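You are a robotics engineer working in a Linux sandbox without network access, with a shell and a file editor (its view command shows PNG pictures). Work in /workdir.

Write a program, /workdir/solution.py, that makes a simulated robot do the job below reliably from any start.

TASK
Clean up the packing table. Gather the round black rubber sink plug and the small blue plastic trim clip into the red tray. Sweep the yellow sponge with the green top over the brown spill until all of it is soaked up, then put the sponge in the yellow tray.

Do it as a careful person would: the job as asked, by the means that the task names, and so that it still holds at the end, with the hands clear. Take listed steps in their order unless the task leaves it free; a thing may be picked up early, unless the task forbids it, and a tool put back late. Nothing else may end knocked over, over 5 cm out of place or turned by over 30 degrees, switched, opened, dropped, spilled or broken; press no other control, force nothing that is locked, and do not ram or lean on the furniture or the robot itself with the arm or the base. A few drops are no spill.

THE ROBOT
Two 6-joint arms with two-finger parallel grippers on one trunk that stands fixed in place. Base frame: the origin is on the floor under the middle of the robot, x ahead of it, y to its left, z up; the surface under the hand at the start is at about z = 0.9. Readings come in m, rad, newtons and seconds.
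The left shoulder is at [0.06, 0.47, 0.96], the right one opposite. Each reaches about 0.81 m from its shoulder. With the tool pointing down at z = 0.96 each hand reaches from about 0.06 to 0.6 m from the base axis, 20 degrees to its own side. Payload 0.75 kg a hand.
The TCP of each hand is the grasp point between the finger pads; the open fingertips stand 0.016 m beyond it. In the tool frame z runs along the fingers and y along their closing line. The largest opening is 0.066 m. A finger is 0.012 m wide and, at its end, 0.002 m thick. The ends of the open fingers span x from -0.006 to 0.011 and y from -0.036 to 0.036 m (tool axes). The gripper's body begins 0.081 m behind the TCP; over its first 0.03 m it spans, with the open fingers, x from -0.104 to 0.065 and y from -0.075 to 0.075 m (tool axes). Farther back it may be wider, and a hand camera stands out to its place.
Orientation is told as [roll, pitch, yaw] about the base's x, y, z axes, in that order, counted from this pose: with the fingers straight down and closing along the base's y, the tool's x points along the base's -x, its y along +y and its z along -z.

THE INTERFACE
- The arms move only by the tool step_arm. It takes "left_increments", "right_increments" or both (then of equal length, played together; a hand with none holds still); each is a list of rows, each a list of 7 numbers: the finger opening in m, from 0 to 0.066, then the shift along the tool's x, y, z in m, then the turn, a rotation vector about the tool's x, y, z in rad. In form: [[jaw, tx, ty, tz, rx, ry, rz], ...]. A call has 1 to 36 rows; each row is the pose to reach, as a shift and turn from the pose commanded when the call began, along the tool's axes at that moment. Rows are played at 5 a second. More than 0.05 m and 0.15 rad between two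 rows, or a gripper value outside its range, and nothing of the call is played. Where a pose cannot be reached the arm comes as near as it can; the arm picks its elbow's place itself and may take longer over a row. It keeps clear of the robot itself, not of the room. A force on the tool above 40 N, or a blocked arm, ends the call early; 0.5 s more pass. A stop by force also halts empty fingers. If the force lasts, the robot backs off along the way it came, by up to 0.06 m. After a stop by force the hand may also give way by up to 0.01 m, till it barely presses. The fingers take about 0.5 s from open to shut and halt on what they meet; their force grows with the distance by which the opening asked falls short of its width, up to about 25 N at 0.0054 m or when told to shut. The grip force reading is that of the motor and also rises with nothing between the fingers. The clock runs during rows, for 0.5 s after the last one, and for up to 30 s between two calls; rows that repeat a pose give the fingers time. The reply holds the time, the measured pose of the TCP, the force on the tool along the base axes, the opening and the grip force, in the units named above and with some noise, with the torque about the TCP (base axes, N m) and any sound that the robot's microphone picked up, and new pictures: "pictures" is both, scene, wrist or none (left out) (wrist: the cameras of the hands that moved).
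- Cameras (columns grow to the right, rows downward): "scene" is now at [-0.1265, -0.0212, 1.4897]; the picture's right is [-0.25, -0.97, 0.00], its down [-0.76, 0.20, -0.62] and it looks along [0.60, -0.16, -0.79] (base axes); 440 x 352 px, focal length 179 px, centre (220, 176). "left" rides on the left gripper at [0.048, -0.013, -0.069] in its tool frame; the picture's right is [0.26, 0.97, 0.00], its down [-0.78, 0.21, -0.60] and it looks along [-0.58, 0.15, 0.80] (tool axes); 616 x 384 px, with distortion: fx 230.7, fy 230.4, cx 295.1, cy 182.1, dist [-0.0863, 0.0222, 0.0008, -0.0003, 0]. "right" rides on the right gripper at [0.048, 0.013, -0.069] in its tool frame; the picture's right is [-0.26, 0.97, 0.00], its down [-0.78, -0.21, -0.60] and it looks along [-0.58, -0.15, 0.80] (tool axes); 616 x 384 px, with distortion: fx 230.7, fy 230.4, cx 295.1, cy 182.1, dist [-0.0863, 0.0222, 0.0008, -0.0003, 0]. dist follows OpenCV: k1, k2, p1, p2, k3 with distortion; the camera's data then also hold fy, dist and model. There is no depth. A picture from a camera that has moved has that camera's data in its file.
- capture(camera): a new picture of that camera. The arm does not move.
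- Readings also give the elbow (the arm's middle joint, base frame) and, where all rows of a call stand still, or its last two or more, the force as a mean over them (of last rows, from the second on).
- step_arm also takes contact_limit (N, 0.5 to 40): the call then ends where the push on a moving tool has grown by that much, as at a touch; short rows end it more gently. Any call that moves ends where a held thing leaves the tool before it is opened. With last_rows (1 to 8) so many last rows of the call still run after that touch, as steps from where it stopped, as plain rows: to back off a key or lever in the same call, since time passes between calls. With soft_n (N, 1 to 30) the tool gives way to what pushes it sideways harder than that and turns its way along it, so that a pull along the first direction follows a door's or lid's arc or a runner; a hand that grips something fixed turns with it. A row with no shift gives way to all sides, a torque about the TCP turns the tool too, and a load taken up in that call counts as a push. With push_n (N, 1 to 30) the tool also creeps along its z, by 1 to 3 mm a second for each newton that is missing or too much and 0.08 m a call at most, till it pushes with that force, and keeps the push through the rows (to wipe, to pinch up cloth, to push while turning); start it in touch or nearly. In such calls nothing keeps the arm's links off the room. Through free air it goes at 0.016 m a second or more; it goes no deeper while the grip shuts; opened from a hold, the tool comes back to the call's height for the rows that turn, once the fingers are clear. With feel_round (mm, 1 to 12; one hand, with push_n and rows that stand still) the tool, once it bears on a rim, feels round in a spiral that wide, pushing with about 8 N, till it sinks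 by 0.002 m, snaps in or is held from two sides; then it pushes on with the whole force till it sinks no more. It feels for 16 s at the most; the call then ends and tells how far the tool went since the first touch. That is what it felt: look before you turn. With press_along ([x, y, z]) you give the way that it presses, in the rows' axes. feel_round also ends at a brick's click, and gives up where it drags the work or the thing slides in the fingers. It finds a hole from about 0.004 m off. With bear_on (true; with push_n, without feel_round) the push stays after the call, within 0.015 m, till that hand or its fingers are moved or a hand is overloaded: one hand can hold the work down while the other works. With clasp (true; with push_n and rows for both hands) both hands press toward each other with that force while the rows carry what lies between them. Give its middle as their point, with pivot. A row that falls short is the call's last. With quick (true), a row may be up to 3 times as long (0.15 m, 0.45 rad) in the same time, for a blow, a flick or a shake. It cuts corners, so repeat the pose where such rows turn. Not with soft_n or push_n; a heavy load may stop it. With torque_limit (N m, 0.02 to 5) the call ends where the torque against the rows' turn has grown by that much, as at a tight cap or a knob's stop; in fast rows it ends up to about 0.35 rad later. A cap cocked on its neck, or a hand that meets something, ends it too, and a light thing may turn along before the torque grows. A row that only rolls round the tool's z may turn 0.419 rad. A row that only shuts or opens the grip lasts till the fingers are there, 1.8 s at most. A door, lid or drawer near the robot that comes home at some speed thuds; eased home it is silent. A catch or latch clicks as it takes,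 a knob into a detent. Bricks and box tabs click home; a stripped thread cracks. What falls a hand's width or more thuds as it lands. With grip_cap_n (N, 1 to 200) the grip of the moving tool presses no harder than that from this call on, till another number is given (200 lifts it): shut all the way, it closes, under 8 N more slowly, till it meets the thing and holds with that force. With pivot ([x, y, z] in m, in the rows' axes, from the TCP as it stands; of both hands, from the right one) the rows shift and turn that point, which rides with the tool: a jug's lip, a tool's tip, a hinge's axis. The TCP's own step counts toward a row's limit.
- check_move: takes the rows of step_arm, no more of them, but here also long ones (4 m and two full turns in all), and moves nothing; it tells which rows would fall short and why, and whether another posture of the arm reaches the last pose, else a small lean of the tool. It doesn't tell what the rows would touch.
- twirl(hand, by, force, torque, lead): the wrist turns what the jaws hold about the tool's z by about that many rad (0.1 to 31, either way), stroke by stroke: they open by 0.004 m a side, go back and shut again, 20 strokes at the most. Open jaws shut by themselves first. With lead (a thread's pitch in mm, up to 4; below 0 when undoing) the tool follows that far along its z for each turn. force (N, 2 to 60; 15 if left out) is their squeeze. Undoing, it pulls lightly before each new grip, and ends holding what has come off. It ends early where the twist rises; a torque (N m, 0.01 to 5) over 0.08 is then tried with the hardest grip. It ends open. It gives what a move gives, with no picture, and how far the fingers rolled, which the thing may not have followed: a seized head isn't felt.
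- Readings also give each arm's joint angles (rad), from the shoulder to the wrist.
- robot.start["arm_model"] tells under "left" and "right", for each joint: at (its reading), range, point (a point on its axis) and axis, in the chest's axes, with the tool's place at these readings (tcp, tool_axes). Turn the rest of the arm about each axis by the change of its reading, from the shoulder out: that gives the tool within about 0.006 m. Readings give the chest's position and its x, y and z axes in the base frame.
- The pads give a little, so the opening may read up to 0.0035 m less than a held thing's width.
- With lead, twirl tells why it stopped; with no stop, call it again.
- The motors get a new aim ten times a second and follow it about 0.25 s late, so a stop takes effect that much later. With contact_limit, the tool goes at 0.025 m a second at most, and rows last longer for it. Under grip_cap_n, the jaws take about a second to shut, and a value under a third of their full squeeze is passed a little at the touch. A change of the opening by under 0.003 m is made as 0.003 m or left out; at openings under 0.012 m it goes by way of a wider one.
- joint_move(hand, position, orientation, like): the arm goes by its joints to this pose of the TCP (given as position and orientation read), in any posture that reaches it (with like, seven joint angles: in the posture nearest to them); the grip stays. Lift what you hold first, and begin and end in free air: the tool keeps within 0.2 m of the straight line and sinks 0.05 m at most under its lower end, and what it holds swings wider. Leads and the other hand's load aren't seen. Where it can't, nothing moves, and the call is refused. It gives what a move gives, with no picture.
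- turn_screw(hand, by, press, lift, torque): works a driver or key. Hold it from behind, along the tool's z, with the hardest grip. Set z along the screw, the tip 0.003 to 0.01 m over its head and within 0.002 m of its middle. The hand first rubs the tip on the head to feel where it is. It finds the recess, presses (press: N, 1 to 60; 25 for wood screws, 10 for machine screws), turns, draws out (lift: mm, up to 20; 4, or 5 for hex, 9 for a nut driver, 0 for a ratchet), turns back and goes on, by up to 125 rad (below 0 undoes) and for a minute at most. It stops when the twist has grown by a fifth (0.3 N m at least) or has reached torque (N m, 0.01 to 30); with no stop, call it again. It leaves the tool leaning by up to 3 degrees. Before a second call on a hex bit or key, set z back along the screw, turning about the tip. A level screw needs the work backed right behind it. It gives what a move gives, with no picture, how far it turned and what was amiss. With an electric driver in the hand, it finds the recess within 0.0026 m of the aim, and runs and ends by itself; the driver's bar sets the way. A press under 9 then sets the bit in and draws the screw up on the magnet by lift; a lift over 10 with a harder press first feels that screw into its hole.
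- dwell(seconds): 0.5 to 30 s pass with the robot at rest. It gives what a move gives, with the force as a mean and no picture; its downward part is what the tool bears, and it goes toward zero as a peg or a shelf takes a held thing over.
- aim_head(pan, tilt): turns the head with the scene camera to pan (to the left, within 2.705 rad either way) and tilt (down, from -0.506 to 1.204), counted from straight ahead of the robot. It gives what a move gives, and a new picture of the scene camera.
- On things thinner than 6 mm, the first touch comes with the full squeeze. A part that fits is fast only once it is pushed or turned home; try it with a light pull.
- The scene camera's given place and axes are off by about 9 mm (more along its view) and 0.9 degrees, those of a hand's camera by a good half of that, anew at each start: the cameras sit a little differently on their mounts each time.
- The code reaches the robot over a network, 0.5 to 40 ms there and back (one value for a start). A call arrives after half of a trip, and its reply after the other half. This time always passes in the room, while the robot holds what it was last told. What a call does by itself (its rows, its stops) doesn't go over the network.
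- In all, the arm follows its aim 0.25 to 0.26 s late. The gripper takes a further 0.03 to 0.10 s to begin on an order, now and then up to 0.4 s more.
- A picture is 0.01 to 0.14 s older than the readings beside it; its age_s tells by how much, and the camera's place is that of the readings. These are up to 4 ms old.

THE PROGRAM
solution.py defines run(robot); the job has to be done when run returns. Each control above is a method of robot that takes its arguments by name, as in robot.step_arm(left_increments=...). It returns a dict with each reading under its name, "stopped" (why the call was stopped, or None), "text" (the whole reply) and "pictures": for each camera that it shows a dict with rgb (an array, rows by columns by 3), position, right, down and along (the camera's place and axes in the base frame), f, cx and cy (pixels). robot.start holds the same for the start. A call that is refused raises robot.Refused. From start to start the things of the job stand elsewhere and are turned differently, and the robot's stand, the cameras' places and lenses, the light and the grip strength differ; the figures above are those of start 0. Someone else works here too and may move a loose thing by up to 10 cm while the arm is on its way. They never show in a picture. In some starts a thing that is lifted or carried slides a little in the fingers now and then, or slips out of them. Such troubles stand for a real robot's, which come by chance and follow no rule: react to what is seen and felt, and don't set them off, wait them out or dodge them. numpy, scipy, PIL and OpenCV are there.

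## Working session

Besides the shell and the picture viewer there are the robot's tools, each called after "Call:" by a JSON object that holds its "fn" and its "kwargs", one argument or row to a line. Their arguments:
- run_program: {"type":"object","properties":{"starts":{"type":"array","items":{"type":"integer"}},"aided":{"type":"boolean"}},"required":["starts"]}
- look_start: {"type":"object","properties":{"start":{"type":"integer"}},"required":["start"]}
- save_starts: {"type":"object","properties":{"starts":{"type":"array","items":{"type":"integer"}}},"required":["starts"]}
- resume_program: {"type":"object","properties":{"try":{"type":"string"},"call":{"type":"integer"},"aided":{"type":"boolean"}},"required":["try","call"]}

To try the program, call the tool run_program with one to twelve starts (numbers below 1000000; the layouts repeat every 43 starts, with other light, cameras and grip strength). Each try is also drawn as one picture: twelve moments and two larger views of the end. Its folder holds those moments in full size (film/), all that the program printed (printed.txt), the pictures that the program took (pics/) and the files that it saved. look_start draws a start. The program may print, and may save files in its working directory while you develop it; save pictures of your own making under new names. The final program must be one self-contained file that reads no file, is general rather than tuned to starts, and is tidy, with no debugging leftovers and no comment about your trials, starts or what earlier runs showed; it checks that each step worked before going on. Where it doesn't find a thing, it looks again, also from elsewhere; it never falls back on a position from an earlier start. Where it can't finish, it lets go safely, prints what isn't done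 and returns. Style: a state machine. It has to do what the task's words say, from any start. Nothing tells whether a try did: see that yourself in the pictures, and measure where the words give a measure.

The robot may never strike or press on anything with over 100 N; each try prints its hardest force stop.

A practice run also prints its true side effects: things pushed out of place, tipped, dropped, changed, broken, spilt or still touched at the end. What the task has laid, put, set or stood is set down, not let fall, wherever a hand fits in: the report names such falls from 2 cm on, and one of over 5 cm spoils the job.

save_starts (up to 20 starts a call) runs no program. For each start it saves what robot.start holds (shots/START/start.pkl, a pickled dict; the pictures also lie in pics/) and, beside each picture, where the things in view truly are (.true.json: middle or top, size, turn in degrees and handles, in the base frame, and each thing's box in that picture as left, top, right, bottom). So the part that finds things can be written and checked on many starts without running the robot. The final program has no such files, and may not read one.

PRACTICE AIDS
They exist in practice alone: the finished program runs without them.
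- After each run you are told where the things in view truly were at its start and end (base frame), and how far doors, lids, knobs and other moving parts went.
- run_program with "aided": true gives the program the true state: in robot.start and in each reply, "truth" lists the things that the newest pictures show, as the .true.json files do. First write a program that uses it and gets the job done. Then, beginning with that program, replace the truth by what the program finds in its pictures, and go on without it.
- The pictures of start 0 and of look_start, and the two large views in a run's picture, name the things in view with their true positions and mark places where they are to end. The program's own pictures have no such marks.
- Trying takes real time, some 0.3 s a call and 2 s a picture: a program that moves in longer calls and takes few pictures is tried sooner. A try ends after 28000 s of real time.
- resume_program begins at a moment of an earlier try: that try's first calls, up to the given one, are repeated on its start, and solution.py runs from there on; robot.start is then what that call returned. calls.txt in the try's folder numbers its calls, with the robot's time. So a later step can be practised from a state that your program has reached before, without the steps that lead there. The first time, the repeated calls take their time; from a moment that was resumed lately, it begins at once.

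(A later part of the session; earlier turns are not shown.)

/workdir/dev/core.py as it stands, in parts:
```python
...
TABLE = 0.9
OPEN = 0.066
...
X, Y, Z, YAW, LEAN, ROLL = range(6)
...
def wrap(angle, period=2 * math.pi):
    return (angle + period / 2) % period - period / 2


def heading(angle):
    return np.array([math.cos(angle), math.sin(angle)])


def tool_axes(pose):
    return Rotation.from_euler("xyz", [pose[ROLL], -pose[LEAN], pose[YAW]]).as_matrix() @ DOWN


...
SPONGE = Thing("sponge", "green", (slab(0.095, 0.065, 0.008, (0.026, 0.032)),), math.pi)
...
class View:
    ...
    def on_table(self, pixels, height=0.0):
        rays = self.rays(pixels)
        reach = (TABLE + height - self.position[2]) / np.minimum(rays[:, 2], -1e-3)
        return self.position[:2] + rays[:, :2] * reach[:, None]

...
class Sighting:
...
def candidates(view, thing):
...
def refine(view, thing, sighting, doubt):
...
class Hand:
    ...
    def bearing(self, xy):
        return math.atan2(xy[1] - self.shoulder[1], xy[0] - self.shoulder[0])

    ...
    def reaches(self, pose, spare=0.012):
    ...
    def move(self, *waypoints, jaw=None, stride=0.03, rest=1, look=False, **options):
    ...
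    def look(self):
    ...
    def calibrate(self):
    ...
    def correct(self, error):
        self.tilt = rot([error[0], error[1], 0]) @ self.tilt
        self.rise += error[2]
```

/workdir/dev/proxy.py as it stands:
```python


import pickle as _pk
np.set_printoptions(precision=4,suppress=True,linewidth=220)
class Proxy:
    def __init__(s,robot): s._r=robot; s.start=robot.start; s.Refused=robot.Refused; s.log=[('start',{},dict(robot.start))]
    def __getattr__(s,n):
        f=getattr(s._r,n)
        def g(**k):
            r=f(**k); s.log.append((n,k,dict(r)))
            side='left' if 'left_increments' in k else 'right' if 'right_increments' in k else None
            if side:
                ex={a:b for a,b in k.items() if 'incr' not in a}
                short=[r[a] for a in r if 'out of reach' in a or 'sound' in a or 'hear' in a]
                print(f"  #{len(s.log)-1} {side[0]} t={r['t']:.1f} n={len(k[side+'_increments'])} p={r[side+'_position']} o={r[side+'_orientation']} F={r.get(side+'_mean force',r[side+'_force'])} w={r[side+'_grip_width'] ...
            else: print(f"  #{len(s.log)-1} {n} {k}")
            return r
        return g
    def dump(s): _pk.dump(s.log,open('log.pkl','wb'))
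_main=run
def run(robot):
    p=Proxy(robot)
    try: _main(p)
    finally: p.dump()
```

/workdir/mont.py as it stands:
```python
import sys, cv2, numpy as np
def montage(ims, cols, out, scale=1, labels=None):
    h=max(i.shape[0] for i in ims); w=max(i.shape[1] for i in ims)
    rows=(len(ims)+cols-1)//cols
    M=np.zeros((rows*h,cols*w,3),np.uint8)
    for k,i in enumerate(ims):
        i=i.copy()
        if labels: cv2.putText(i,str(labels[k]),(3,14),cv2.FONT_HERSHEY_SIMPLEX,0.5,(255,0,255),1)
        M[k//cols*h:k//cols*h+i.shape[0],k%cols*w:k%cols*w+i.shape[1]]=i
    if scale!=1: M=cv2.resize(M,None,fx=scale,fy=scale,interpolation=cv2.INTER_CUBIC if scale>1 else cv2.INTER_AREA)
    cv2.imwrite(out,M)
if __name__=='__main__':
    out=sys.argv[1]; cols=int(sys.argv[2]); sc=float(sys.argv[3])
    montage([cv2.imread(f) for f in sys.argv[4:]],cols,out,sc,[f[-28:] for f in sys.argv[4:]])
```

View /workdir/tmp/a.png

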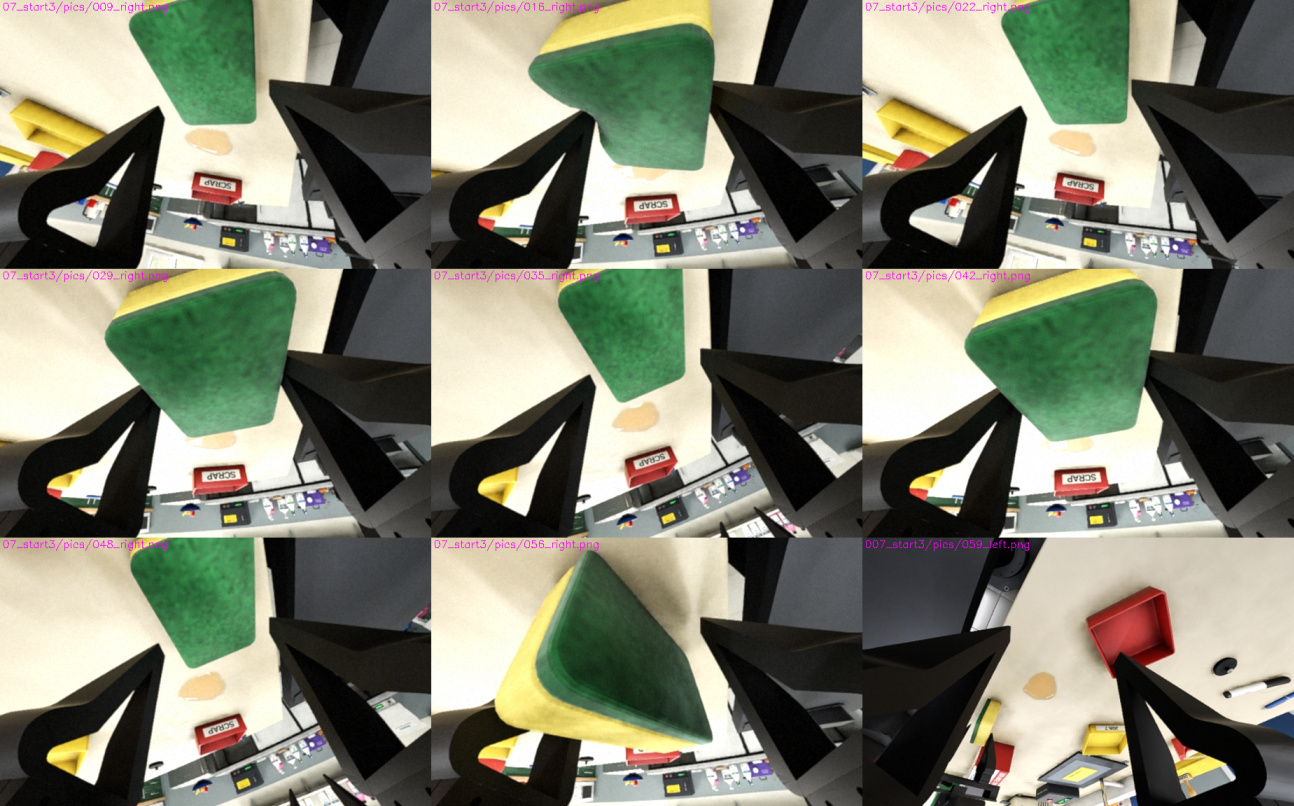

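```bash
cd /workdir; cat > dev/explib.py <<'EOF'


def truth(r,name):
    return [t for t in r['truth'] if t['name']==name][0]
def see(h,thing,doubt,prev=None):
    v=h.look(); c=candidates(v,thing)[0]
    starts=[c.place+[0,0,k*thing.period/3] for k in range(3)]+([prev] if prev is not None else [])
    place,err,res=min((refine(v,thing,Sighting(s,0,c.contour),np.array(doubt)) for s in starts),key=lambda f:f[2])
    assert res<1
    h.correct(err)
    print('fit',place,'err',np.degrees(err[:2]),round(err[2],4),'res',round(res,2),'tilt',np.degrees(cv2.Rodrigues(h.tilt)[0].ravel()),'rise',round(h.rise,4))
    return place
def over(h,place,tipz,lean,along=0.0,side=0.0):
    b=h.bearing(place); yaw=b+wrap(place[2]-b,math.pi)
    pose=np.r_[place[:2]+along*heading(yaw)+side*heading(yaw+math.pi/2),TABLE+tipz,yaw,lean,0]
    pose[:3]-=tool_axes(pose)[:,2]*0.016
    return pose
def tr(robot,name='sponge'):
    for n,k,r in robot.log[::-1]:
        if r.get('pictures'):
            t=[t for t in r['truth'] if t['name']==name]
            if t: print('   TRUE',{a:b for a,b in t[0].items() if a in('centre','size','turn','turn_deg','tilt','top')})
            return
EOF
cat > dev/exp4.py <<'EOF'
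def run(robot):
    L,R=Hand(robot,'left'),Hand(robot,'right')
    R.look()
    print(truth(robot.start,'sponge'))
    s=np.array(truth(robot.start,'sponge')['centre'])
    L.move(np.array([0.3,0.12,1.08,-1.2,0,0]),jaw=0.066)
    R.move(np.r_[s[:2]+[-0.03,0.02],1.10,0.4,0,0],look=True); R.look()
    R.move(np.r_[s[:2]+[-0.02,0],1.05,0.7,0,0],look=True); R.look()
    print('cal',R.calibrate(),R.mount)
    p=see(R,SPONGE,[0.05,0.05,0.005])
    lean=0.2
    for side in (0,0.002,-0.002,0.004,-0.004):
        print('=========',side)
        R.move(over(R,p,0.08,lean,-0.03),look=True,rest=2); p=see(R,SPONGE,[0.02,0.02,0.003],p); tr(robot)
        R.move(over(R,p,0.05,lean,-0.075,side),over(R,p,0.018,lean,-0.075,side))
        for along in (-0.07,-0.065):
            g=over(R,p,0.012,lean,along,side); R.move(R.aim+g-R.pose)
        p=see(R,SPONGE,[0.02,0.02,0.003],p)
        for along in (-0.06,-0.054,-0.048,-0.04,-0.03,-0.015,0):
            g=over(R,p,0.012,lean,along,side); R.move(R.aim+g-R.pose,look=along in (-0.04,0)); e=R.pose-g; print('err side',round(e[:2]@heading(g[3]+math.pi/2),4),e)
            if along in (-0.04,0): tr(robot)
        R.move(R.aim+[0,0,0.08,0,0,0])
EOF
cat dev/core.py dev/explib.py dev/exp4.py dev/proxy.py > solution.py
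```

```text
(no output)
```

Call:
{"fn": "run_program", "kwargs": {
  "starts": [3],
  "aided": true
}}

```text
start 3: the program ran to its end; ended at 77 s after 68 calls; force stops 0; side effects: none; picture: runs/008_start3/film.png
truly, at the start (base frame, m): trim clip middle [0.403, 0.346, 0.909], turned 179.0 degrees; parts tray middle [0.426, 0.131, 0.92], turned -27.0 degrees; sink plug middle [0.665, 0.199, 0.91], turned -20.0 degrees; sponge middle [0.319, -0.189, 0.916]; parts tray middle [0.617, -0.133, 0.915], turned -152.0 degrees; brake pad box middle [0.38, -0.4, 0.937], turned -86.0 degrees
truly, at the end (base frame, m): trim clip middle [0.403, 0.346, 0.909], turned 179.0 degrees; parts tray middle [0.426, 0.131, 0.92], turned -27.0 degrees; sink plug middle [0.665, 0.199, 0.91], turned -20.0 degrees; sponge middle [0.386, -0.068, 0.916]; parts tray middle [0.617, -0.133, 0.915], turned -152.0 degrees; brake pad box middle [0.38, -0.4, 0.937], turned -86.0 degrees; top packing table drawer middle [0.424, -0.355, 0.72], slid to 0.0 (shut 0.0, open 0.336)
truly, parts that move: top packing table drawer slides from 0 (shut) to 336 (open) mm: 0 at the start, 0 to 0 on the way, 0 at the end; second packing table drawer slides from 0 (shut) to 336 (open) mm: 0 at the start, 0 to 0 on the way, 0 at the end
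916]}
  #55 r t=62.6 n=4 p=[0.3452, -0.1275, 0.99] o=[0.007, -0.108, 1.019] F=[1.1, 0.7, -9.1] w=0.0659 ff=0.0   
========= -0.004
  #56 r t=64.0 n=4 p=[0.3347, -0.1554, 0.9881] o=[0.009, -0.124, 1.019] F=[11.62, 14.29, 3.17] w=0.0659 ff=0.1 {'pictures': 'wrist'}  
fit [ 0.3615 -0.0895  1.2719] err [-2.6946  1.5617] 0.0021 res 0.15 tilt [-0.2277 -0.0045  0.0158] rise 0.0019
   TRUE {'centre': [0.358, -0.097, 0.916]}
  #57 r t=65.8 n=6 p=[0.3426, -0.165, 0.94] o=[-0.002, -0.218, 1.267] F=[0.1, 1.9, 7.0] w=0.0659 ff=0.0   
  #58 r t=66.8 n=2 p=[0.3448, -0.1618, 0.9236] o=[0.002, -0.208, 1.274] F=[-0.7, -1.2, 6.3] w=0.0659 ff=0.1   
  #59 r t=67.7 n=2 p=[0.3429, -0.1576, 0.9232] o=[0.007, -0.197, 1.272] F=[-11.2, -12.3, -2.3] w=0.0659 ff=0.0   
  #60 r t=68.5 n=1 p=[0.343, -0.1574, 0.9233] o=[0.007, -0.197, 1.272] F=[-9.89, -11.02, -2.27] w=0.0659 ff=0.1 {'pictures': 'wrist'}  
fit [ 0.3599 -0.0903  1.2704] err [ 2.4719 -0.0271] -0.0014 res 0.16 tilt [ 2.2441 -0.032   0.0157] rise 0.0006
  #61 r t=69.5 n=2 p=[0.3448, -0.1523, 0.9265] o=[-0.012, -0.159, 1.267] F=[-10.5, -11.7, -2.2] w=0.0659 ff=0.1   
err side 0.0 [-0.0002 -0.0005 -0.0006 -0.0051 -0.0035 -0.0006]
  #62 r t=70.5 n=2 p=[0.347, -0.1461, 0.9275] o=[-0.014, -0.159, 1.272] F=[-10.3, -12.6, -1.9] w=0.0659 ff=0.0   
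err side -0.0002 [ 0.0002 -0.      0.0004 -0.0001 -0.0034 -0.0028]
  #63 r t=71.4 n=2 p=[0.3488, -0.1404, 0.9271] o=[-0.009, -0.166, 1.276] F=[-10.6, -10.9, -1.8] w=0.0659 ff=0.1   
err side -0.0003 [ 0.0003 -0.0001 -0.      0.0038  0.0036  0.0021]
  #64 r t=72.4 n=2 p=[0.3505, -0.1321, 0.9271] o=[-0.012, -0.162, 1.276] F=[-10.6, -11.9, -2.0] w=0.0659 ff=0.2 {'pictures': 'wrist'}  
err side 0.0006 [-0.0004  0.0006 -0.      0.0039 -0.0004 -0.0009]
   TRUE {'centre': [0.365, -0.088, 0.916]}
  #65 r t=73.3 n=2 p=[0.3542, -0.1234, 0.9274] o=[-0.01, -0.163, 1.267] F=[-10.4, -12.2, -2.7] w=0.0659 ff=0.0   
err side -0.0004 [ 0.0003 -0.0003  0.0003 -0.0052  0.0005  0.0014]
  #66 r t=74.3 n=2 p=[0.3582, -0.1089, 0.9263] o=[-0.01, -0.161, 1.276] F=[-10.6, -13.0, -2.5] w=0.0659 ff=0.1   
err side 0.0001 [-0.0001 -0.0001 -0.0008  0.0039 -0.0014  0.0011]
  #67 r t=75.2 n=2 p=[0.3628, -0.0941, 0.9278] o=[-0.016, -0.164, 1.267] F=[-11.2, -15.0, -2.8] w=0.0659 ff=0.0 {'pictures': 'wrist'}  
err side 0.0001 [ 0.0001  0.0004  0.0007 -0.0052  0.0015 -0.0046]
   TRUE {'centre': [0.386, -0.068, 0.916]}
  #68 r t=76.6 n=4 p=[0.3628, -0.0936, 0.9871] o=[0.0, -0.126, 1.269] F=[0.0, 0.8, -9.5] w=0.0659 ff=0.0
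```

```bash
cd /workdir; grep -E "=====|TRUE|fit|cal" runs/008_start3/printed.txt | cut -c1-200; ls runs/008_start3/pics/*right.png | tr '\n' ' '; python3 mont.py tmp/a.png 4 0.55 $(ls runs/008_start3/pics/*right.png | tail -20)
```

```text
cal True [-0.0039 -0.0051 -0.0002]
fit [ 0.3237 -0.1844  1.4245] err [-0.954  -0.7753] 0.004 res 0.12 tilt [-0.954  -0.7753  0.    ] rise 0.004
========= 0
fit [ 0.3204 -0.1818  1.4195] err [0.7692 1.2783] -0.0011 res 0.12 tilt [-0.1848  0.5029  0.0054] rise 0.0029
   TRUE {'centre': [0.319, -0.189, 0.916]}
fit [ 0.3203 -0.1831  4.5721] err [ 3.6976 -0.4633] -0.0029 res 0.18 tilt [3.5128 0.0393 0.0209] rise -0.0001
   TRUE {'centre': [0.321, -0.187, 0.916]}
   TRUE {'centre': [0.326, -0.171, 0.916]}
========= 0.002
fit [ 0.3266 -0.1636  4.493 ] err [-3.2227  0.8202] 0.0023 res 0.18 tilt [ 0.2902  0.8595 -0.0053] rise 0.0023
   TRUE {'centre': [0.326, -0.172, 0.916]}
fit [ 0.3277 -0.166   4.4842] err [ 3.5559 -0.5393] -0.0023 res 0.21 tilt [3.846  0.3202 0.0227] rise -0.0001
   TRUE {'centre': [0.325, -0.17, 0.916]}
   TRUE {'centre': [0.328, -0.167, 0.916]}
========= -0.002
fit [ 0.3287 -0.1593  1.2961] err [-3.5969  0.6588] 0.0025 res 0.19 tilt [ 0.2492  0.979  -0.0095] rise 0.0024
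   TRUE {'centre': [0.328, -0.167, 0.916]}
fit [ 0.33   -0.1618  1.2901] err [ 2.9355 -0.7619] -0.0027 res 0.19 tilt [3.1847 0.2171 0.0173] rise -0.0003
   TRUE {'centre': [0.333, -0.161, 0.916]}
   TRUE {'centre': [0.35, -0.135, 0.917]}
========= 0.004
fit [ 0.351  -0.1272  4.1493] err [-3.0006  0.9838] 0.0026 res 0.17 tilt [ 0.1842  1.2007 -0.0157] rise 0.0023
   TRUE {'centre': [0.349, -0.135, 0.916]}
fit [ 0.3514 -0.1289  4.1609] err [ 2.2824 -2.7674] -0.0025 res 0.2 tilt [ 2.4666 -1.5666  0.0126] rise -0.0002
   TRUE {'centre': [0.35, -0.128, 0.916]}
   TRUE {'centre': [0.358, -0.097, 0.916]}
========= -0.004
fit [ 0.3615 -0.0895  1.2719] err [-2.6946  1.5617] 0.0021 res 0.15 tilt [-0.2277 -0.0045  0.0158] rise 0.0019
   TRUE {'centre': [0.358, -0.097, 0.916]}
fit [ 0.3599 -0.0903  1.2704] err [ 2.4719 -0.0271] -0.0014 res 0.16 tilt [ 2.2441 -0.032   0.0157] rise 0.0006
   TRUE {'centre': [0.365, -0.088, 0.916]}
   TRUE {'centre': [0.386, -0.068, 0.916]}
runs/008_start3/pics/000_right.png runs/008_start3/pics/002_right.png runs/008_start3/pics/003_right.png runs/008_start3/pics/005_right.png runs/008_start3/pics/010_right.png runs/008_start3/pics/014_right.png runs/008_start3/pics/018_right.png runs/008_start3/pics/020_right.png runs/008_start3/pics/025_right.png runs/008_start3/pics/030_right.png runs/008_start3/pics/033_right.png runs/008_start3/pics/036_right.png runs/008_start3/pics/041_right.png runs/008_start3/pics/045_right.png runs/008_start3/pics/049_right.png runs/008_start3/pics/051_right.png runs/008_start3/pics/056_right.png runs/008_start3/pics/061_right.png runs/008_start3/pics/064_right.png runs/008_start3/pics/067_right.png runs/008_start3/pics/072_right.png runs/008_start3/pics/076_right.png runs/008_start3/pics/080_right.png 
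```

View /workdir/tmp/a.png

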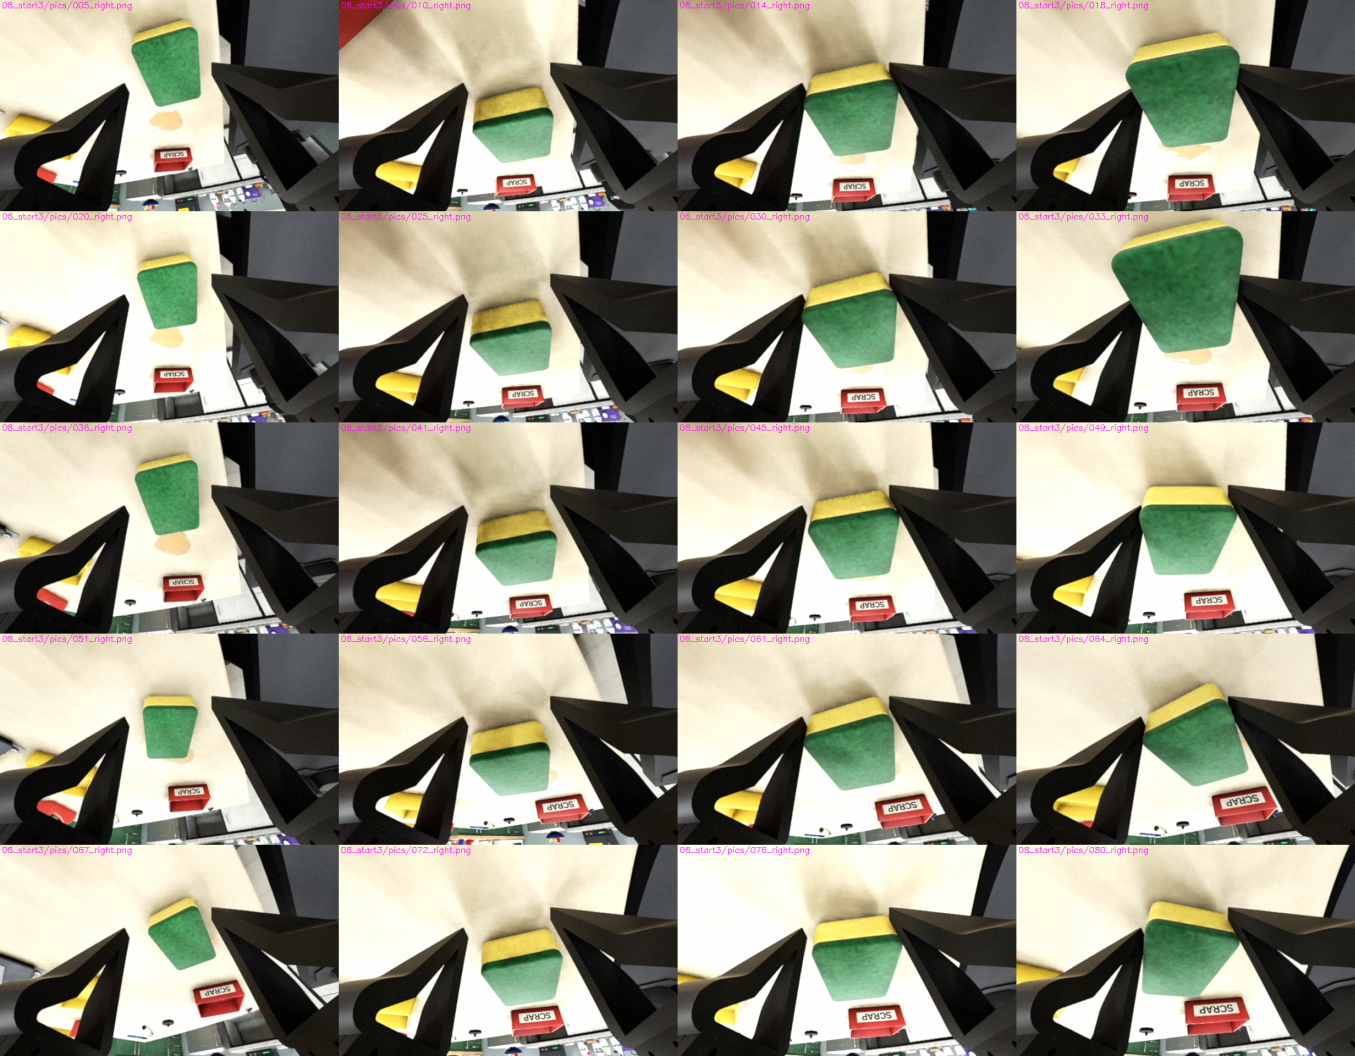

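```bash
cd /workdir; cat > dev/sp1.py <<'EOF'
import sys,pickle,json; sys.path.insert(0,'/workdir'); sys.path.insert(0,'/workdir/dev')
from core import *
from mont import montage
def topview(v,x0,x1,y0,y1,res):
    xs=np.arange(x1,x0,-res); ys=np.arange(y1,y0,-res)
    P=np.stack(np.meshgrid(xs,ys,indexing='ij'),-1).reshape(-1,2)
    c=(np.c_[P,np.full(len(P),TABLE)]-v.position)@v.axes
    uv=cv2.projectPoints(c,np.zeros(3),np.zeros(3),v.lens,v.dist)[0].reshape(len(xs),len(ys),2).astype(np.float32)
    uv[(c[:,2]<0.35*np.linalg.norm(c,axis=1)).reshape(uv.shape[:2])]=-10
    return cv2.remap(v.image,uv[...,0],uv[...,1],cv2.INTER_LINEAR)
if __name__=='__main__':
    ims=[]
    for k in range(20):
        s=pickle.load(open(f'shots/{k}/start.pkl','rb'))
        v=View(s['pictures']['scene'])
        t=topview(v,0.2,0.72,-0.55,0.4,0.003)
        ims.append(np.clip(t[...,::-1]*220,0,255).astype(np.uint8))
    montage(ims,4,'tmp/a.png',1,list(range(20)))
EOF
python3 dev/sp1.py
```

```text
(no output)
```

View /workdir/tmp/a.png

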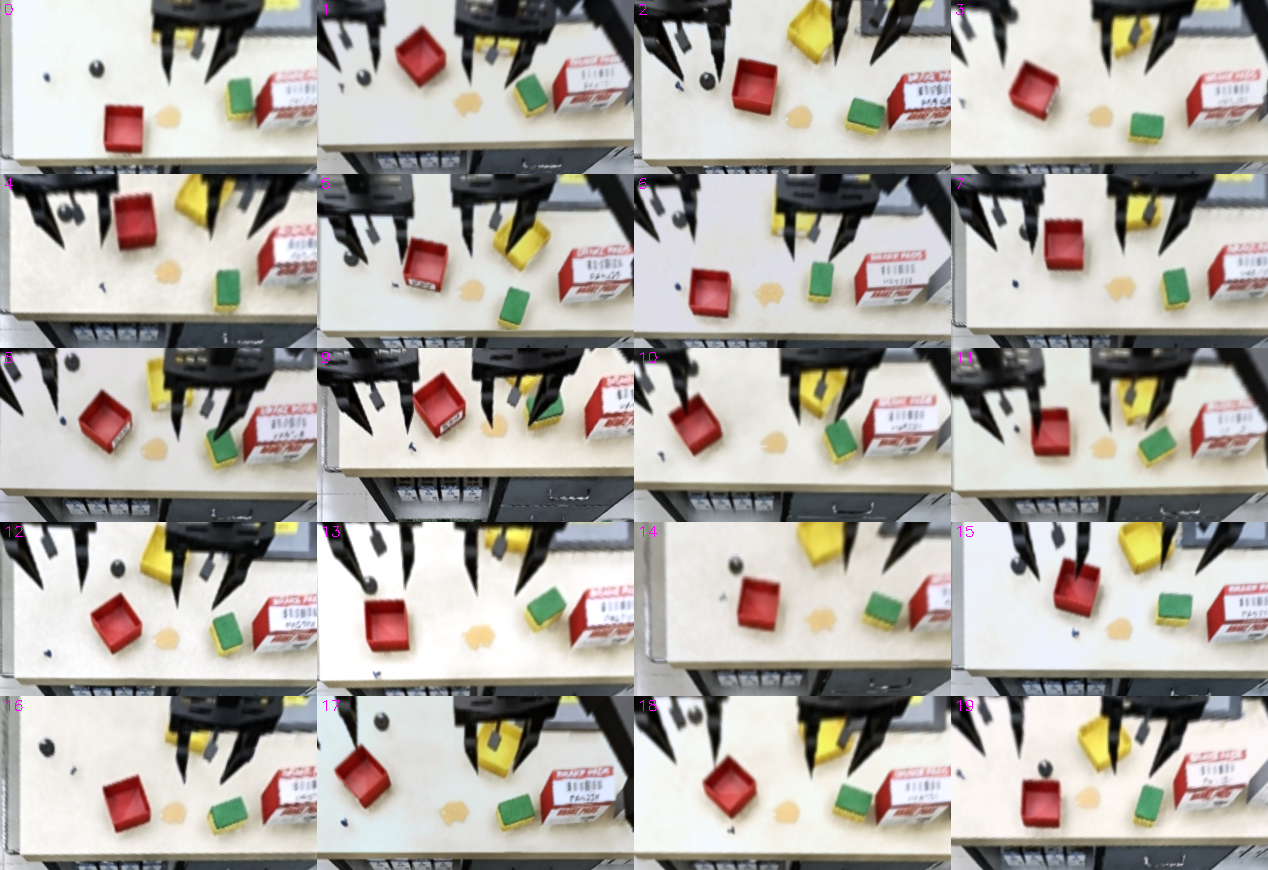

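```bash
cd /workdir; cat >> dev/explib.py <<'EOF'
def spill(v):
    r,g,b=cv2.split(v.image)
    m=(r>0.85)&(r-b>0.13)&(r-g>0.2*(r-b))&(r-g<0.6*(r-b))&(b>0.45)
    m=cv2.morphologyEx(m.astype(np.uint8),cv2.MORPH_OPEN,np.ones((3,3)))
    n,lab,st,ce=cv2.connectedComponentsWithStats(m)
    out=[]
    for k in range(1,n):
        vv,uu=np.nonzero(lab==k); xy=v.on_table(np.c_[uu,vv])
        c=xy.mean(0)
        if 0.28<c[0]<0.55 and abs(c[1])<0.15: out.append((len(uu),c,np.ptp(xy,axis=0)))
    return sorted(out,key=lambda o:-o[0])
def grab(robot,R,lean=0.2,side=0.001):
    s=np.array(truth(robot.start,'sponge')['centre'])
    R.look()
    R.move(np.r_[s[:2]+[-0.03,0.02],1.10,0.4,0,0],look=True,jaw=OPEN); R.look()
    R.move(np.r_[s[:2]+[-0.02,0],1.05,0.7,0,0],look=True); R.look()
    print('cal',R.calibrate(),R.mount)
    p=see(R,SPONGE,[0.05,0.05,0.005])
    R.move(over(R,p,0.08,lean,-0.03),look=True,rest=2); p=see(R,SPONGE,[0.02,0.02,0.003],p)
    sp=spill(R.look()); print(sp)
    R.move(over(R,p,0.05,lean,-0.075,side),over(R,p,0.018,lean,-0.075,side))
    for along in (-0.07,-0.065):
        g=over(R,p,0.012,lean,along,side); R.move(R.aim+g-R.pose)
    p=see(R,SPONGE,[0.02,0.02,0.003],p)
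    for along in (-0.06,-0.054,-0.048,-0.04,-0.03,-0.015,0.002):
        g=over(R,p,0.012,lean,along,side); R.move(R.aim+g-R.pose)
    return p,sp
EOF
cat > dev/exp5.py <<'EOF'
def run(robot):
    L,R=Hand(robot,'left'),Hand(robot,'right')
    L.move(np.array([0.33,0.16,1.06,-1.4,0,0]),jaw=0.066)
    robot.aim_head(pan=0.0,tilt=0.85)
    p,sp=grab(robot,R)
    R.move(jaw=0.047,rest=3,look=True)
    z0=R.pose[2]; yaw=R.pose[3]; base=R.pose.copy()
    R.move(R.aim+[0,0,0.06,0,0,0],look=True)
    robot.capture(camera='left')
    c=sp[0][1]
    at=lambda dx,dy,dz: np.r_[c+[dx,dy],z0+dz,math.pi/2,base[4],0]
    R.move(at(0,-0.08,0.04)); R.move(at(0,-0.08,0.0)); R.move(at(0,-0.08,-0.008))
    for dy in (-0.06,-0.03,0,0.02): R.move(at(0,dy,-0.008),stride=0.01)
    robot.capture(camera='left')
    R.move(at(0,0.02,0.04),at(0,-0.12,0.05),look=True)
    print(spill(View(robot.capture(camera='left')['pictures']['left'])))
    print(spill(View(robot.capture(camera='scene')['pictures']['scene'])))
    for k in range(2):
        R.move(at(0,-0.05,0.04)); R.move(at(0,-0.05,-0.008))
        R.move(at(0,0.02,-0.008),at(0,-0.05,-0.008),stride=0.01)
        R.move(at(0,-0.05,0.04),at(0,-0.12,0.05),look=True)
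        print(spill(View(robot.capture(camera='left')['pictures']['left'])))
        print(spill(View(robot.capture(camera='scene')['pictures']['scene'])))
EOF
cat dev/core.py dev/explib.py dev/exp5.py dev/proxy.py > solution.py
```

```text
(no output)
```

Call:
{"fn": "run_program", "kwargs": {
  "starts": [3],
  "aided": true
}}

```text
start 3: the program ran to its end; ended at 50 s after 42 calls; force stops 0; side effects: wash sponge is still touched; picture: runs/009_start3/film.png
truly, at the start (base frame, m): trim clip middle [0.403, 0.346, 0.909], turned 179.0 degrees; parts tray middle [0.426, 0.131, 0.92], turned -27.0 degrees; sink plug middle [0.665, 0.199, 0.91], turned -20.0 degrees; sponge middle [0.319, -0.189, 0.916]; parts tray middle [0.617, -0.133, 0.915], turned -152.0 degrees; brake pad box middle [0.38, -0.4, 0.937], turned -86.0 degrees
truly, at the end (base frame, m): trim clip middle [0.403, 0.346, 0.909], turned 179.0 degrees; parts tray middle [0.426, 0.131, 0.92], turned -27.0 degrees; sink plug middle [0.665, 0.199, 0.91], turned -20.0 degrees; sponge middle [0.373, -0.171, 0.954]; parts tray middle [0.617, -0.133, 0.915], turned -152.0 degrees; brake pad box middle [0.38, -0.4, 0.937], turned -86.0 degrees; top packing table drawer middle [0.424, -0.355, 0.72], slid to 0.0 (shut 0.0, open 0.336); open job card middle [0.71, -0.38, 0.914], turned 90.0 degrees; fuel filter box middle [0.38, -0.58, 0.97], turned -98.0 degrees
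truly, parts that move: top packing table drawer slides from 0 (shut) to 336 (open) mm: 0 at the start, 0 to 0 on the way, 0 at the end; second packing table drawer slides from 0 (shut) to 336 (open) mm: 0 at the start, 0 to 0 on the way, 0 at the end
e held thing left the tool; the commanded pose is now the measured one 
  #18 r t=23.6 n=4 p=[0.3179, -0.1851, 0.975] o=[0.023, -0.098, 1.457] F=[0.1, 0.5, -9.8] w=0.0464 ff=4.8 {'pictures': 'wrist'}  
  #19 capture {'camera': 'left'}
  #20 r t=25.0 n=4 p=[0.3724, -0.1339, 0.9697] o=[0.011, -0.12, 1.564] F=[-13.8, -12.4, -4.7] w=0.0464 ff=5.7   
  #21 r t=26.1 n=3 p=[0.374, -0.1323, 0.9366] o=[0.005, -0.128, 1.562] F=[1.8, 3.3, 6.7] w=0.0464 ff=4.3   
  #22 r t=27.1 n=2 p=[0.3745, -0.132, 0.9284] o=[0.005, -0.128, 1.562] F=[1.9, 2.0, 6.7] w=0.0464 ff=4.9   
  #23 r t=28.2 n=3 p=[0.3744, -0.1159, 0.925] o=[0.009, -0.126, 1.562] F=[-11.5, -15.3, 0.9] w=0.0464 ff=6.1   
  #24 r t=29.6 n=4 p=[0.375, -0.0852, 0.9256] o=[0.009, -0.124, 1.562] F=[-12.4, -16.8, -0.4] w=0.0464 ff=5.3   
  #25 r t=31.1 n=5 p=[0.3755, -0.0552, 0.9255] o=[0.009, -0.124, 1.562] F=[-13.7, -17.6, -0.9] w=0.0464 ff=5.4   
  #26 r t=32.3 n=3 p=[0.3754, -0.0353, 0.9259] o=[0.01, -0.122, 1.562] F=[-13.9, -19.9, -1.6] w=0.0464 ff=5.6   
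  #27 capture {'camera': 'left'}
  #28 r t=34.5 n=8 p=[0.3729, -0.1735, 0.9669] o=[0.035, -0.101, 1.562] F=[14.4, 13.0, 2.2] w=0.0464 ff=4.9 {'pictures': 'wrist'}  
  #29 capture {'camera': 'left'}
[(82, array([ 0.334 , -0.0639]), array([0.0153, 0.0212]))]
  #30 capture {'camera': 'scene'}
[]
  #31 r t=35.9 n=4 p=[0.3722, -0.1049, 0.9708] o=[0.012, -0.124, 1.567] F=[-12.3, -15.3, -4.7] w=0.0464 ff=5.0   
  #32 r t=37.0 n=3 p=[0.3745, -0.1031, 0.9278] o=[0.005, -0.127, 1.564] F=[3.0, 2.2, 7.3] w=0.0464 ff=4.8   
  #33 r t=40.6 n=15 p=[0.371, -0.0971, 0.9205] o=[0.018, -0.124, 1.573] F=[11.9, 18.0, 7.6] w=0.0464 ff=5.2   
  #34 r t=42.3 n=6 p=[0.374, -0.1709, 0.9681] o=[0.036, -0.101, 1.566] F=[14.9, 13.8, 1.3] w=0.0464 ff=5.0 {'pictures': 'wrist'}  
  #35 capture {'camera': 'left'}
[(63, array([ 0.3321, -0.0638]), array([0.0145, 0.0168]))]
  #36 capture {'camera': 'scene'}
[]
  #37 r t=43.8 n=4 p=[0.3715, -0.1057, 0.9713] o=[0.012, -0.124, 1.567] F=[-12.7, -14.8, -5.3] w=0.0464 ff=5.4   
  #38 r t=44.9 n=3 p=[0.3752, -0.1028, 0.9286] o=[0.007, -0.127, 1.565] F=[2.0, 2.2, 6.4] w=0.0464 ff=5.0   
  #39 r t=48.5 n=15 p=[0.3711, -0.0976, 0.9206] o=[0.019, -0.124, 1.573] F=[11.9, 17.4, 7.4] w=0.0464 ff=5.6   
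  #40 r t=50.2 n=6 p=[0.3732, -0.1722, 0.9663] o=[0.037, -0.101, 1.566] F=[15.1, 13.8, 2.1] w=0.0464 ff=4.7 {'pictures': 'wrist'}  
  #41 capture {'camera': 'left'}
[(50, array([ 0.3314, -0.0638]), array([0.0106, 0.0168]))]
  #42 capture {'camera': 'scene'}
[]
```

```bash
cd /workdir; grep -n -E "#1[4-8] " runs/009_start3/printed.txt | cut -c1-260; ls runs/009_start3/pics/*.png | xargs -n1 basename | tr '\n' ' '; python3 mont.py tmp/a.png 3 0.75 $(ls runs/009_start3/pics/*left.png | tail -5) $(ls runs/009_start3/pics/*right.png | tail -4|head -2)  $(ls runs/009_start3/pics/*scene.png | tail -2)
```

```text
19:  #14 r t=18.9 n=2 p=[0.3153, -0.2159, 0.9282] o=[0.009, -0.126, 1.465] F=[-9.4, -9.8, -2.6] w=0.0659 ff=0.0   
20:  #15 r t=19.9 n=2 p=[0.3165, -0.2028, 0.9295] o=[0.011, -0.126, 1.465] F=[-10.7, -10.8, -3.5] w=0.0659 ff=0.1   
21:  #16 r t=20.8 n=2 p=[0.3187, -0.1853, 0.927] o=[0.009, -0.117, 1.455] F=[-9.6, -10.7, -2.7] w=0.0659 ff=0.1   
22:  #17 r t=22.2 n=3 p=[0.3184, -0.1848, 0.9278] o=[0.009, -0.115, 1.457] F=[-8.37, -9.82, -0.67] w=0.0464 ff=4.8 {'pictures': 'wrist'} stopped in row 2 (right hand): the held thing left the tool; the commanded pose is now the measured one 
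23:  #18 r t=23.6 n=4 p=[0.3179, -0.1851, 0.975] o=[0.023, -0.098, 1.457] F=[0.1, 0.5, -9.8] w=0.0464 ff=4.8 {'pictures': 'wrist'}  
000_left.png 000_right.png 000_scene.png 002_scene.png 003_right.png 004_right.png 005_right.png 010_right.png 020_right.png 021_right.png 022_left.png 032_left.png 033_right.png 034_left.png 035_scene.png 040_right.png 041_left.png 042_scene.png 047_right.png 048_left.png 049_scene.png 
```

View /workdir/tmp/a.png

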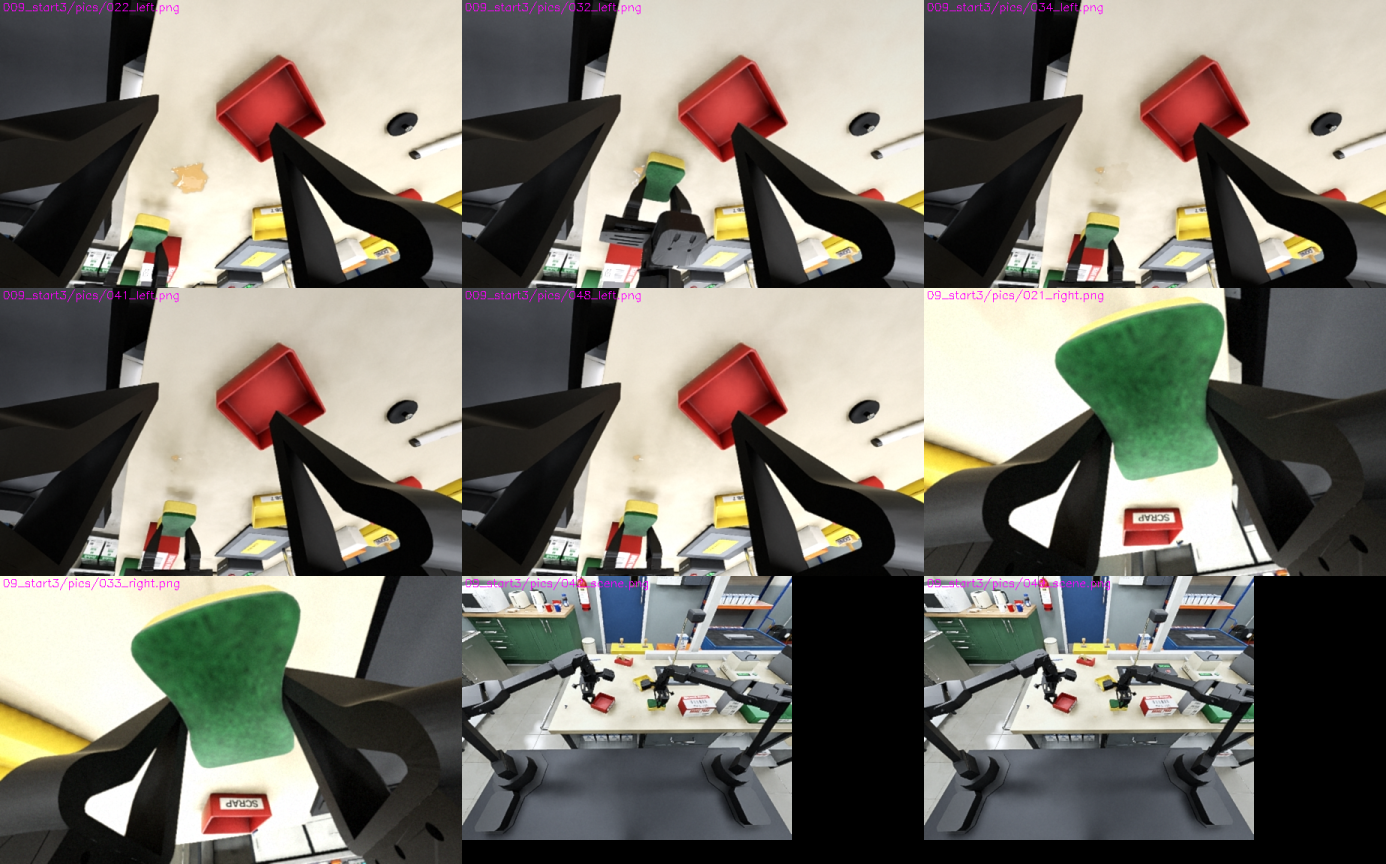

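```bash
cd /workdir; cat > dev/sp2.py <<'EOF'
import sys,pickle; sys.path.insert(0,'/workdir'); sys.path.insert(0,'/workdir/dev')
from sp1 import *
log=pickle.load(open(sys.argv[1]+'/log.pkl','rb'))
ims=[];lab=[];ims2=[]
for i,(n,k,r) in enumerate(log):
    for cam,p in (r.get('pictures') or {}).items():
        if cam=='left' and i>0:
            v=View(p); t=topview(v,0.29,0.47,-0.15,0.05,0.0007)
            ims.append(np.clip(t[...,::-1]*220,0,255).astype(np.uint8)); lab.append(i)
            w=(t[...,0]-t[...,2])/np.maximum(t[...,0],0.2)
            ims2.append(cv2.applyColorMap(np.clip((w-np.median(w))*800+60,0,255).astype(np.uint8),cv2.COLORMAP_JET))
montage(ims+ims2,len(ims),'tmp/a.png',1,lab*2)
EOF
python3 dev/sp2.py runs/009_start3
```

```text
(no output)
```

View /workdir/tmp/a.png

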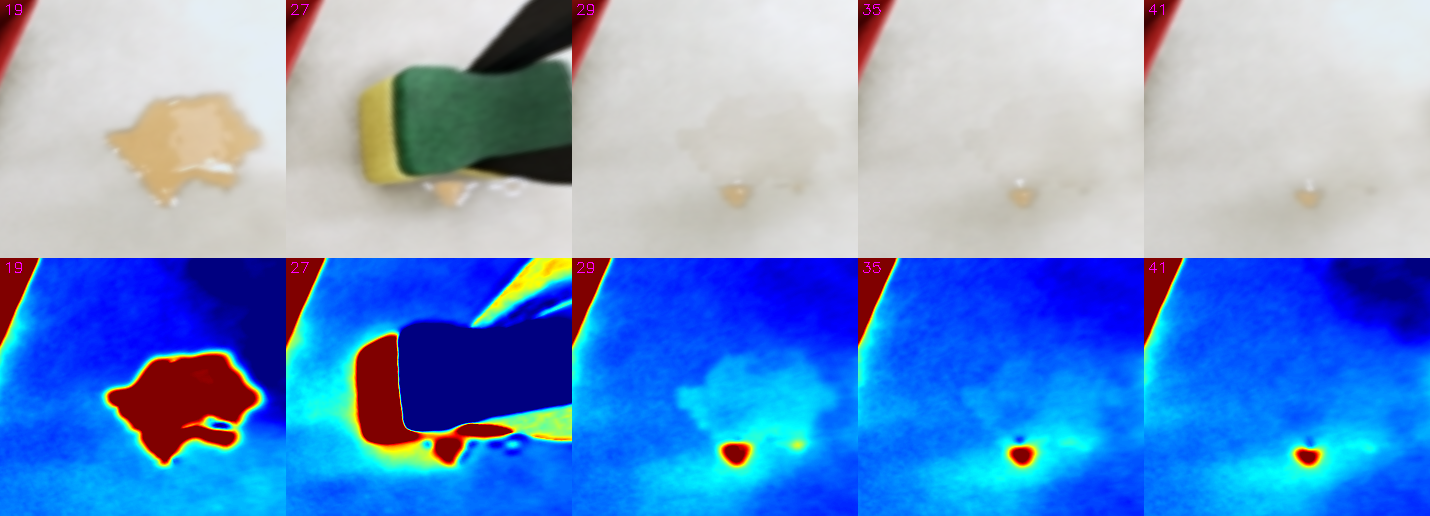

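```bash
cd /workdir; cat > dev/exp6.py <<'EOF'
def within(h,pose):
    pose=np.array(pose,float); off=h.bearing(pose)-pose[YAW]
    for t in np.arange(0,0.9,0.03):
        q=pose+t*np.array([0,0,0,0,math.cos(off),math.sin(off)])
        if h.reaches(q): return q
    return pose
def hov(h,xy,dist):
    b=h.bearing(xy)
    for lean in np.arange(0,0.9,0.03):
        q=np.array([xy[0],xy[1],TABLE,b,lean,0]); q[:3]-=tool_axes(q)[:,2]*dist
        if h.reaches(q): break
    return q
def run(robot):
    L,R=Hand(robot,'left'),Hand(robot,'right')
    L.move(within(L,[0.22,0.47,1.12,-0.5,0,0]),look=True)
    R.move(within(R,[0.22,-0.47,1.14,0.5,0,0]),look=True)
    r=robot.aim_head(pan=0.0,tilt=0.8)
    T={}
    for t in robot.start['truth']+r['truth']:
        n=t['name']
        if n=='parts tray': n='red' if t['size'][2]>0.035 else 'yellow'
        T[n]=np.array(t['centre'])
    L.move(within(L,[0.30,0.28,1.11,0,0,0]),look=True)
    L.move(within(L,[0.30,0.12,1.10,0,0,0]),look=True)
    L.move(hov(L,T['red'],0.19),look=True)
    for n in ('sink plug','trim clip'):
        if n in T:
            L.move(hov(L,T[n],0.14),look=True)
            L.move(hov(L,T[n],0.085),look=True)
            L.move(hov(L,T[n],0.14))
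    L.move(within(L,[0.33,0.27,1.10,-1.0,0,0]),look=True)
    R.move(within(R,[0.30,-0.25,1.11,0.3,0,0]),look=True)
    R.move(hov(R,T['yellow'],0.19),look=True)
    R.move(hov(R,[0.38,-0.06],0.16),look=True)
    R.move(hov(R,T['sponge'],0.16),look=True)
EOF
cat dev/core.py dev/explib.py dev/exp6.py dev/proxy.py > solution.py; python3 -c "
import pickle
l=pickle.load(open('runs/009_start3/log.pkl','rb'))
for t in l[2][2]['truth']: print(t)"
```

```text
{'name': 'trim clip', 'centre': [0.403, 0.346, 0.909], 'size': [0.024, 0.023, 0.019], 'yaw': 179.0, 'tilt': 0, 'foot_top_z': [0.9, 0.919]}
{'name': 'parts tray', 'centre': [0.426, 0.131, 0.92], 'size': [0.11, 0.11, 0.04], 'yaw': -27.0, 'tilt': 0, 'foot_top_z': [0.9, 0.94]}
{'name': 'sink plug', 'centre': [0.665, 0.199, 0.91], 'size': [0.047, 0.047, 0.021], 'yaw': -20.0, 'tilt': 0, 'foot_top_z': [0.9, 0.921]}
{'name': 'sponge', 'centre': [0.319, -0.189, 0.916], 'corners': [[0.284, -0.23, 0.929], [0.343, -0.237, 0.903], [0.354, -0.148, 0.903], [0.295, -0.141, 0.917]], 'top_z': 0.932}
{'name': 'parts tray', 'centre': [0.617, -0.133, 0.915], 'size': [0.12, 0.12, 0.03], 'yaw': -152.0, 'tilt': 0, 'foot_top_z': [0.9, 0.93]}
{'name': 'brake pad box', 'centre': [0.38, -0.4, 0.937], 'size': [0.16, 0.09, 0.075], 'yaw': -86.0, 'tilt': 0, 'foot_top_z': [0.9, 0.975]}
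```

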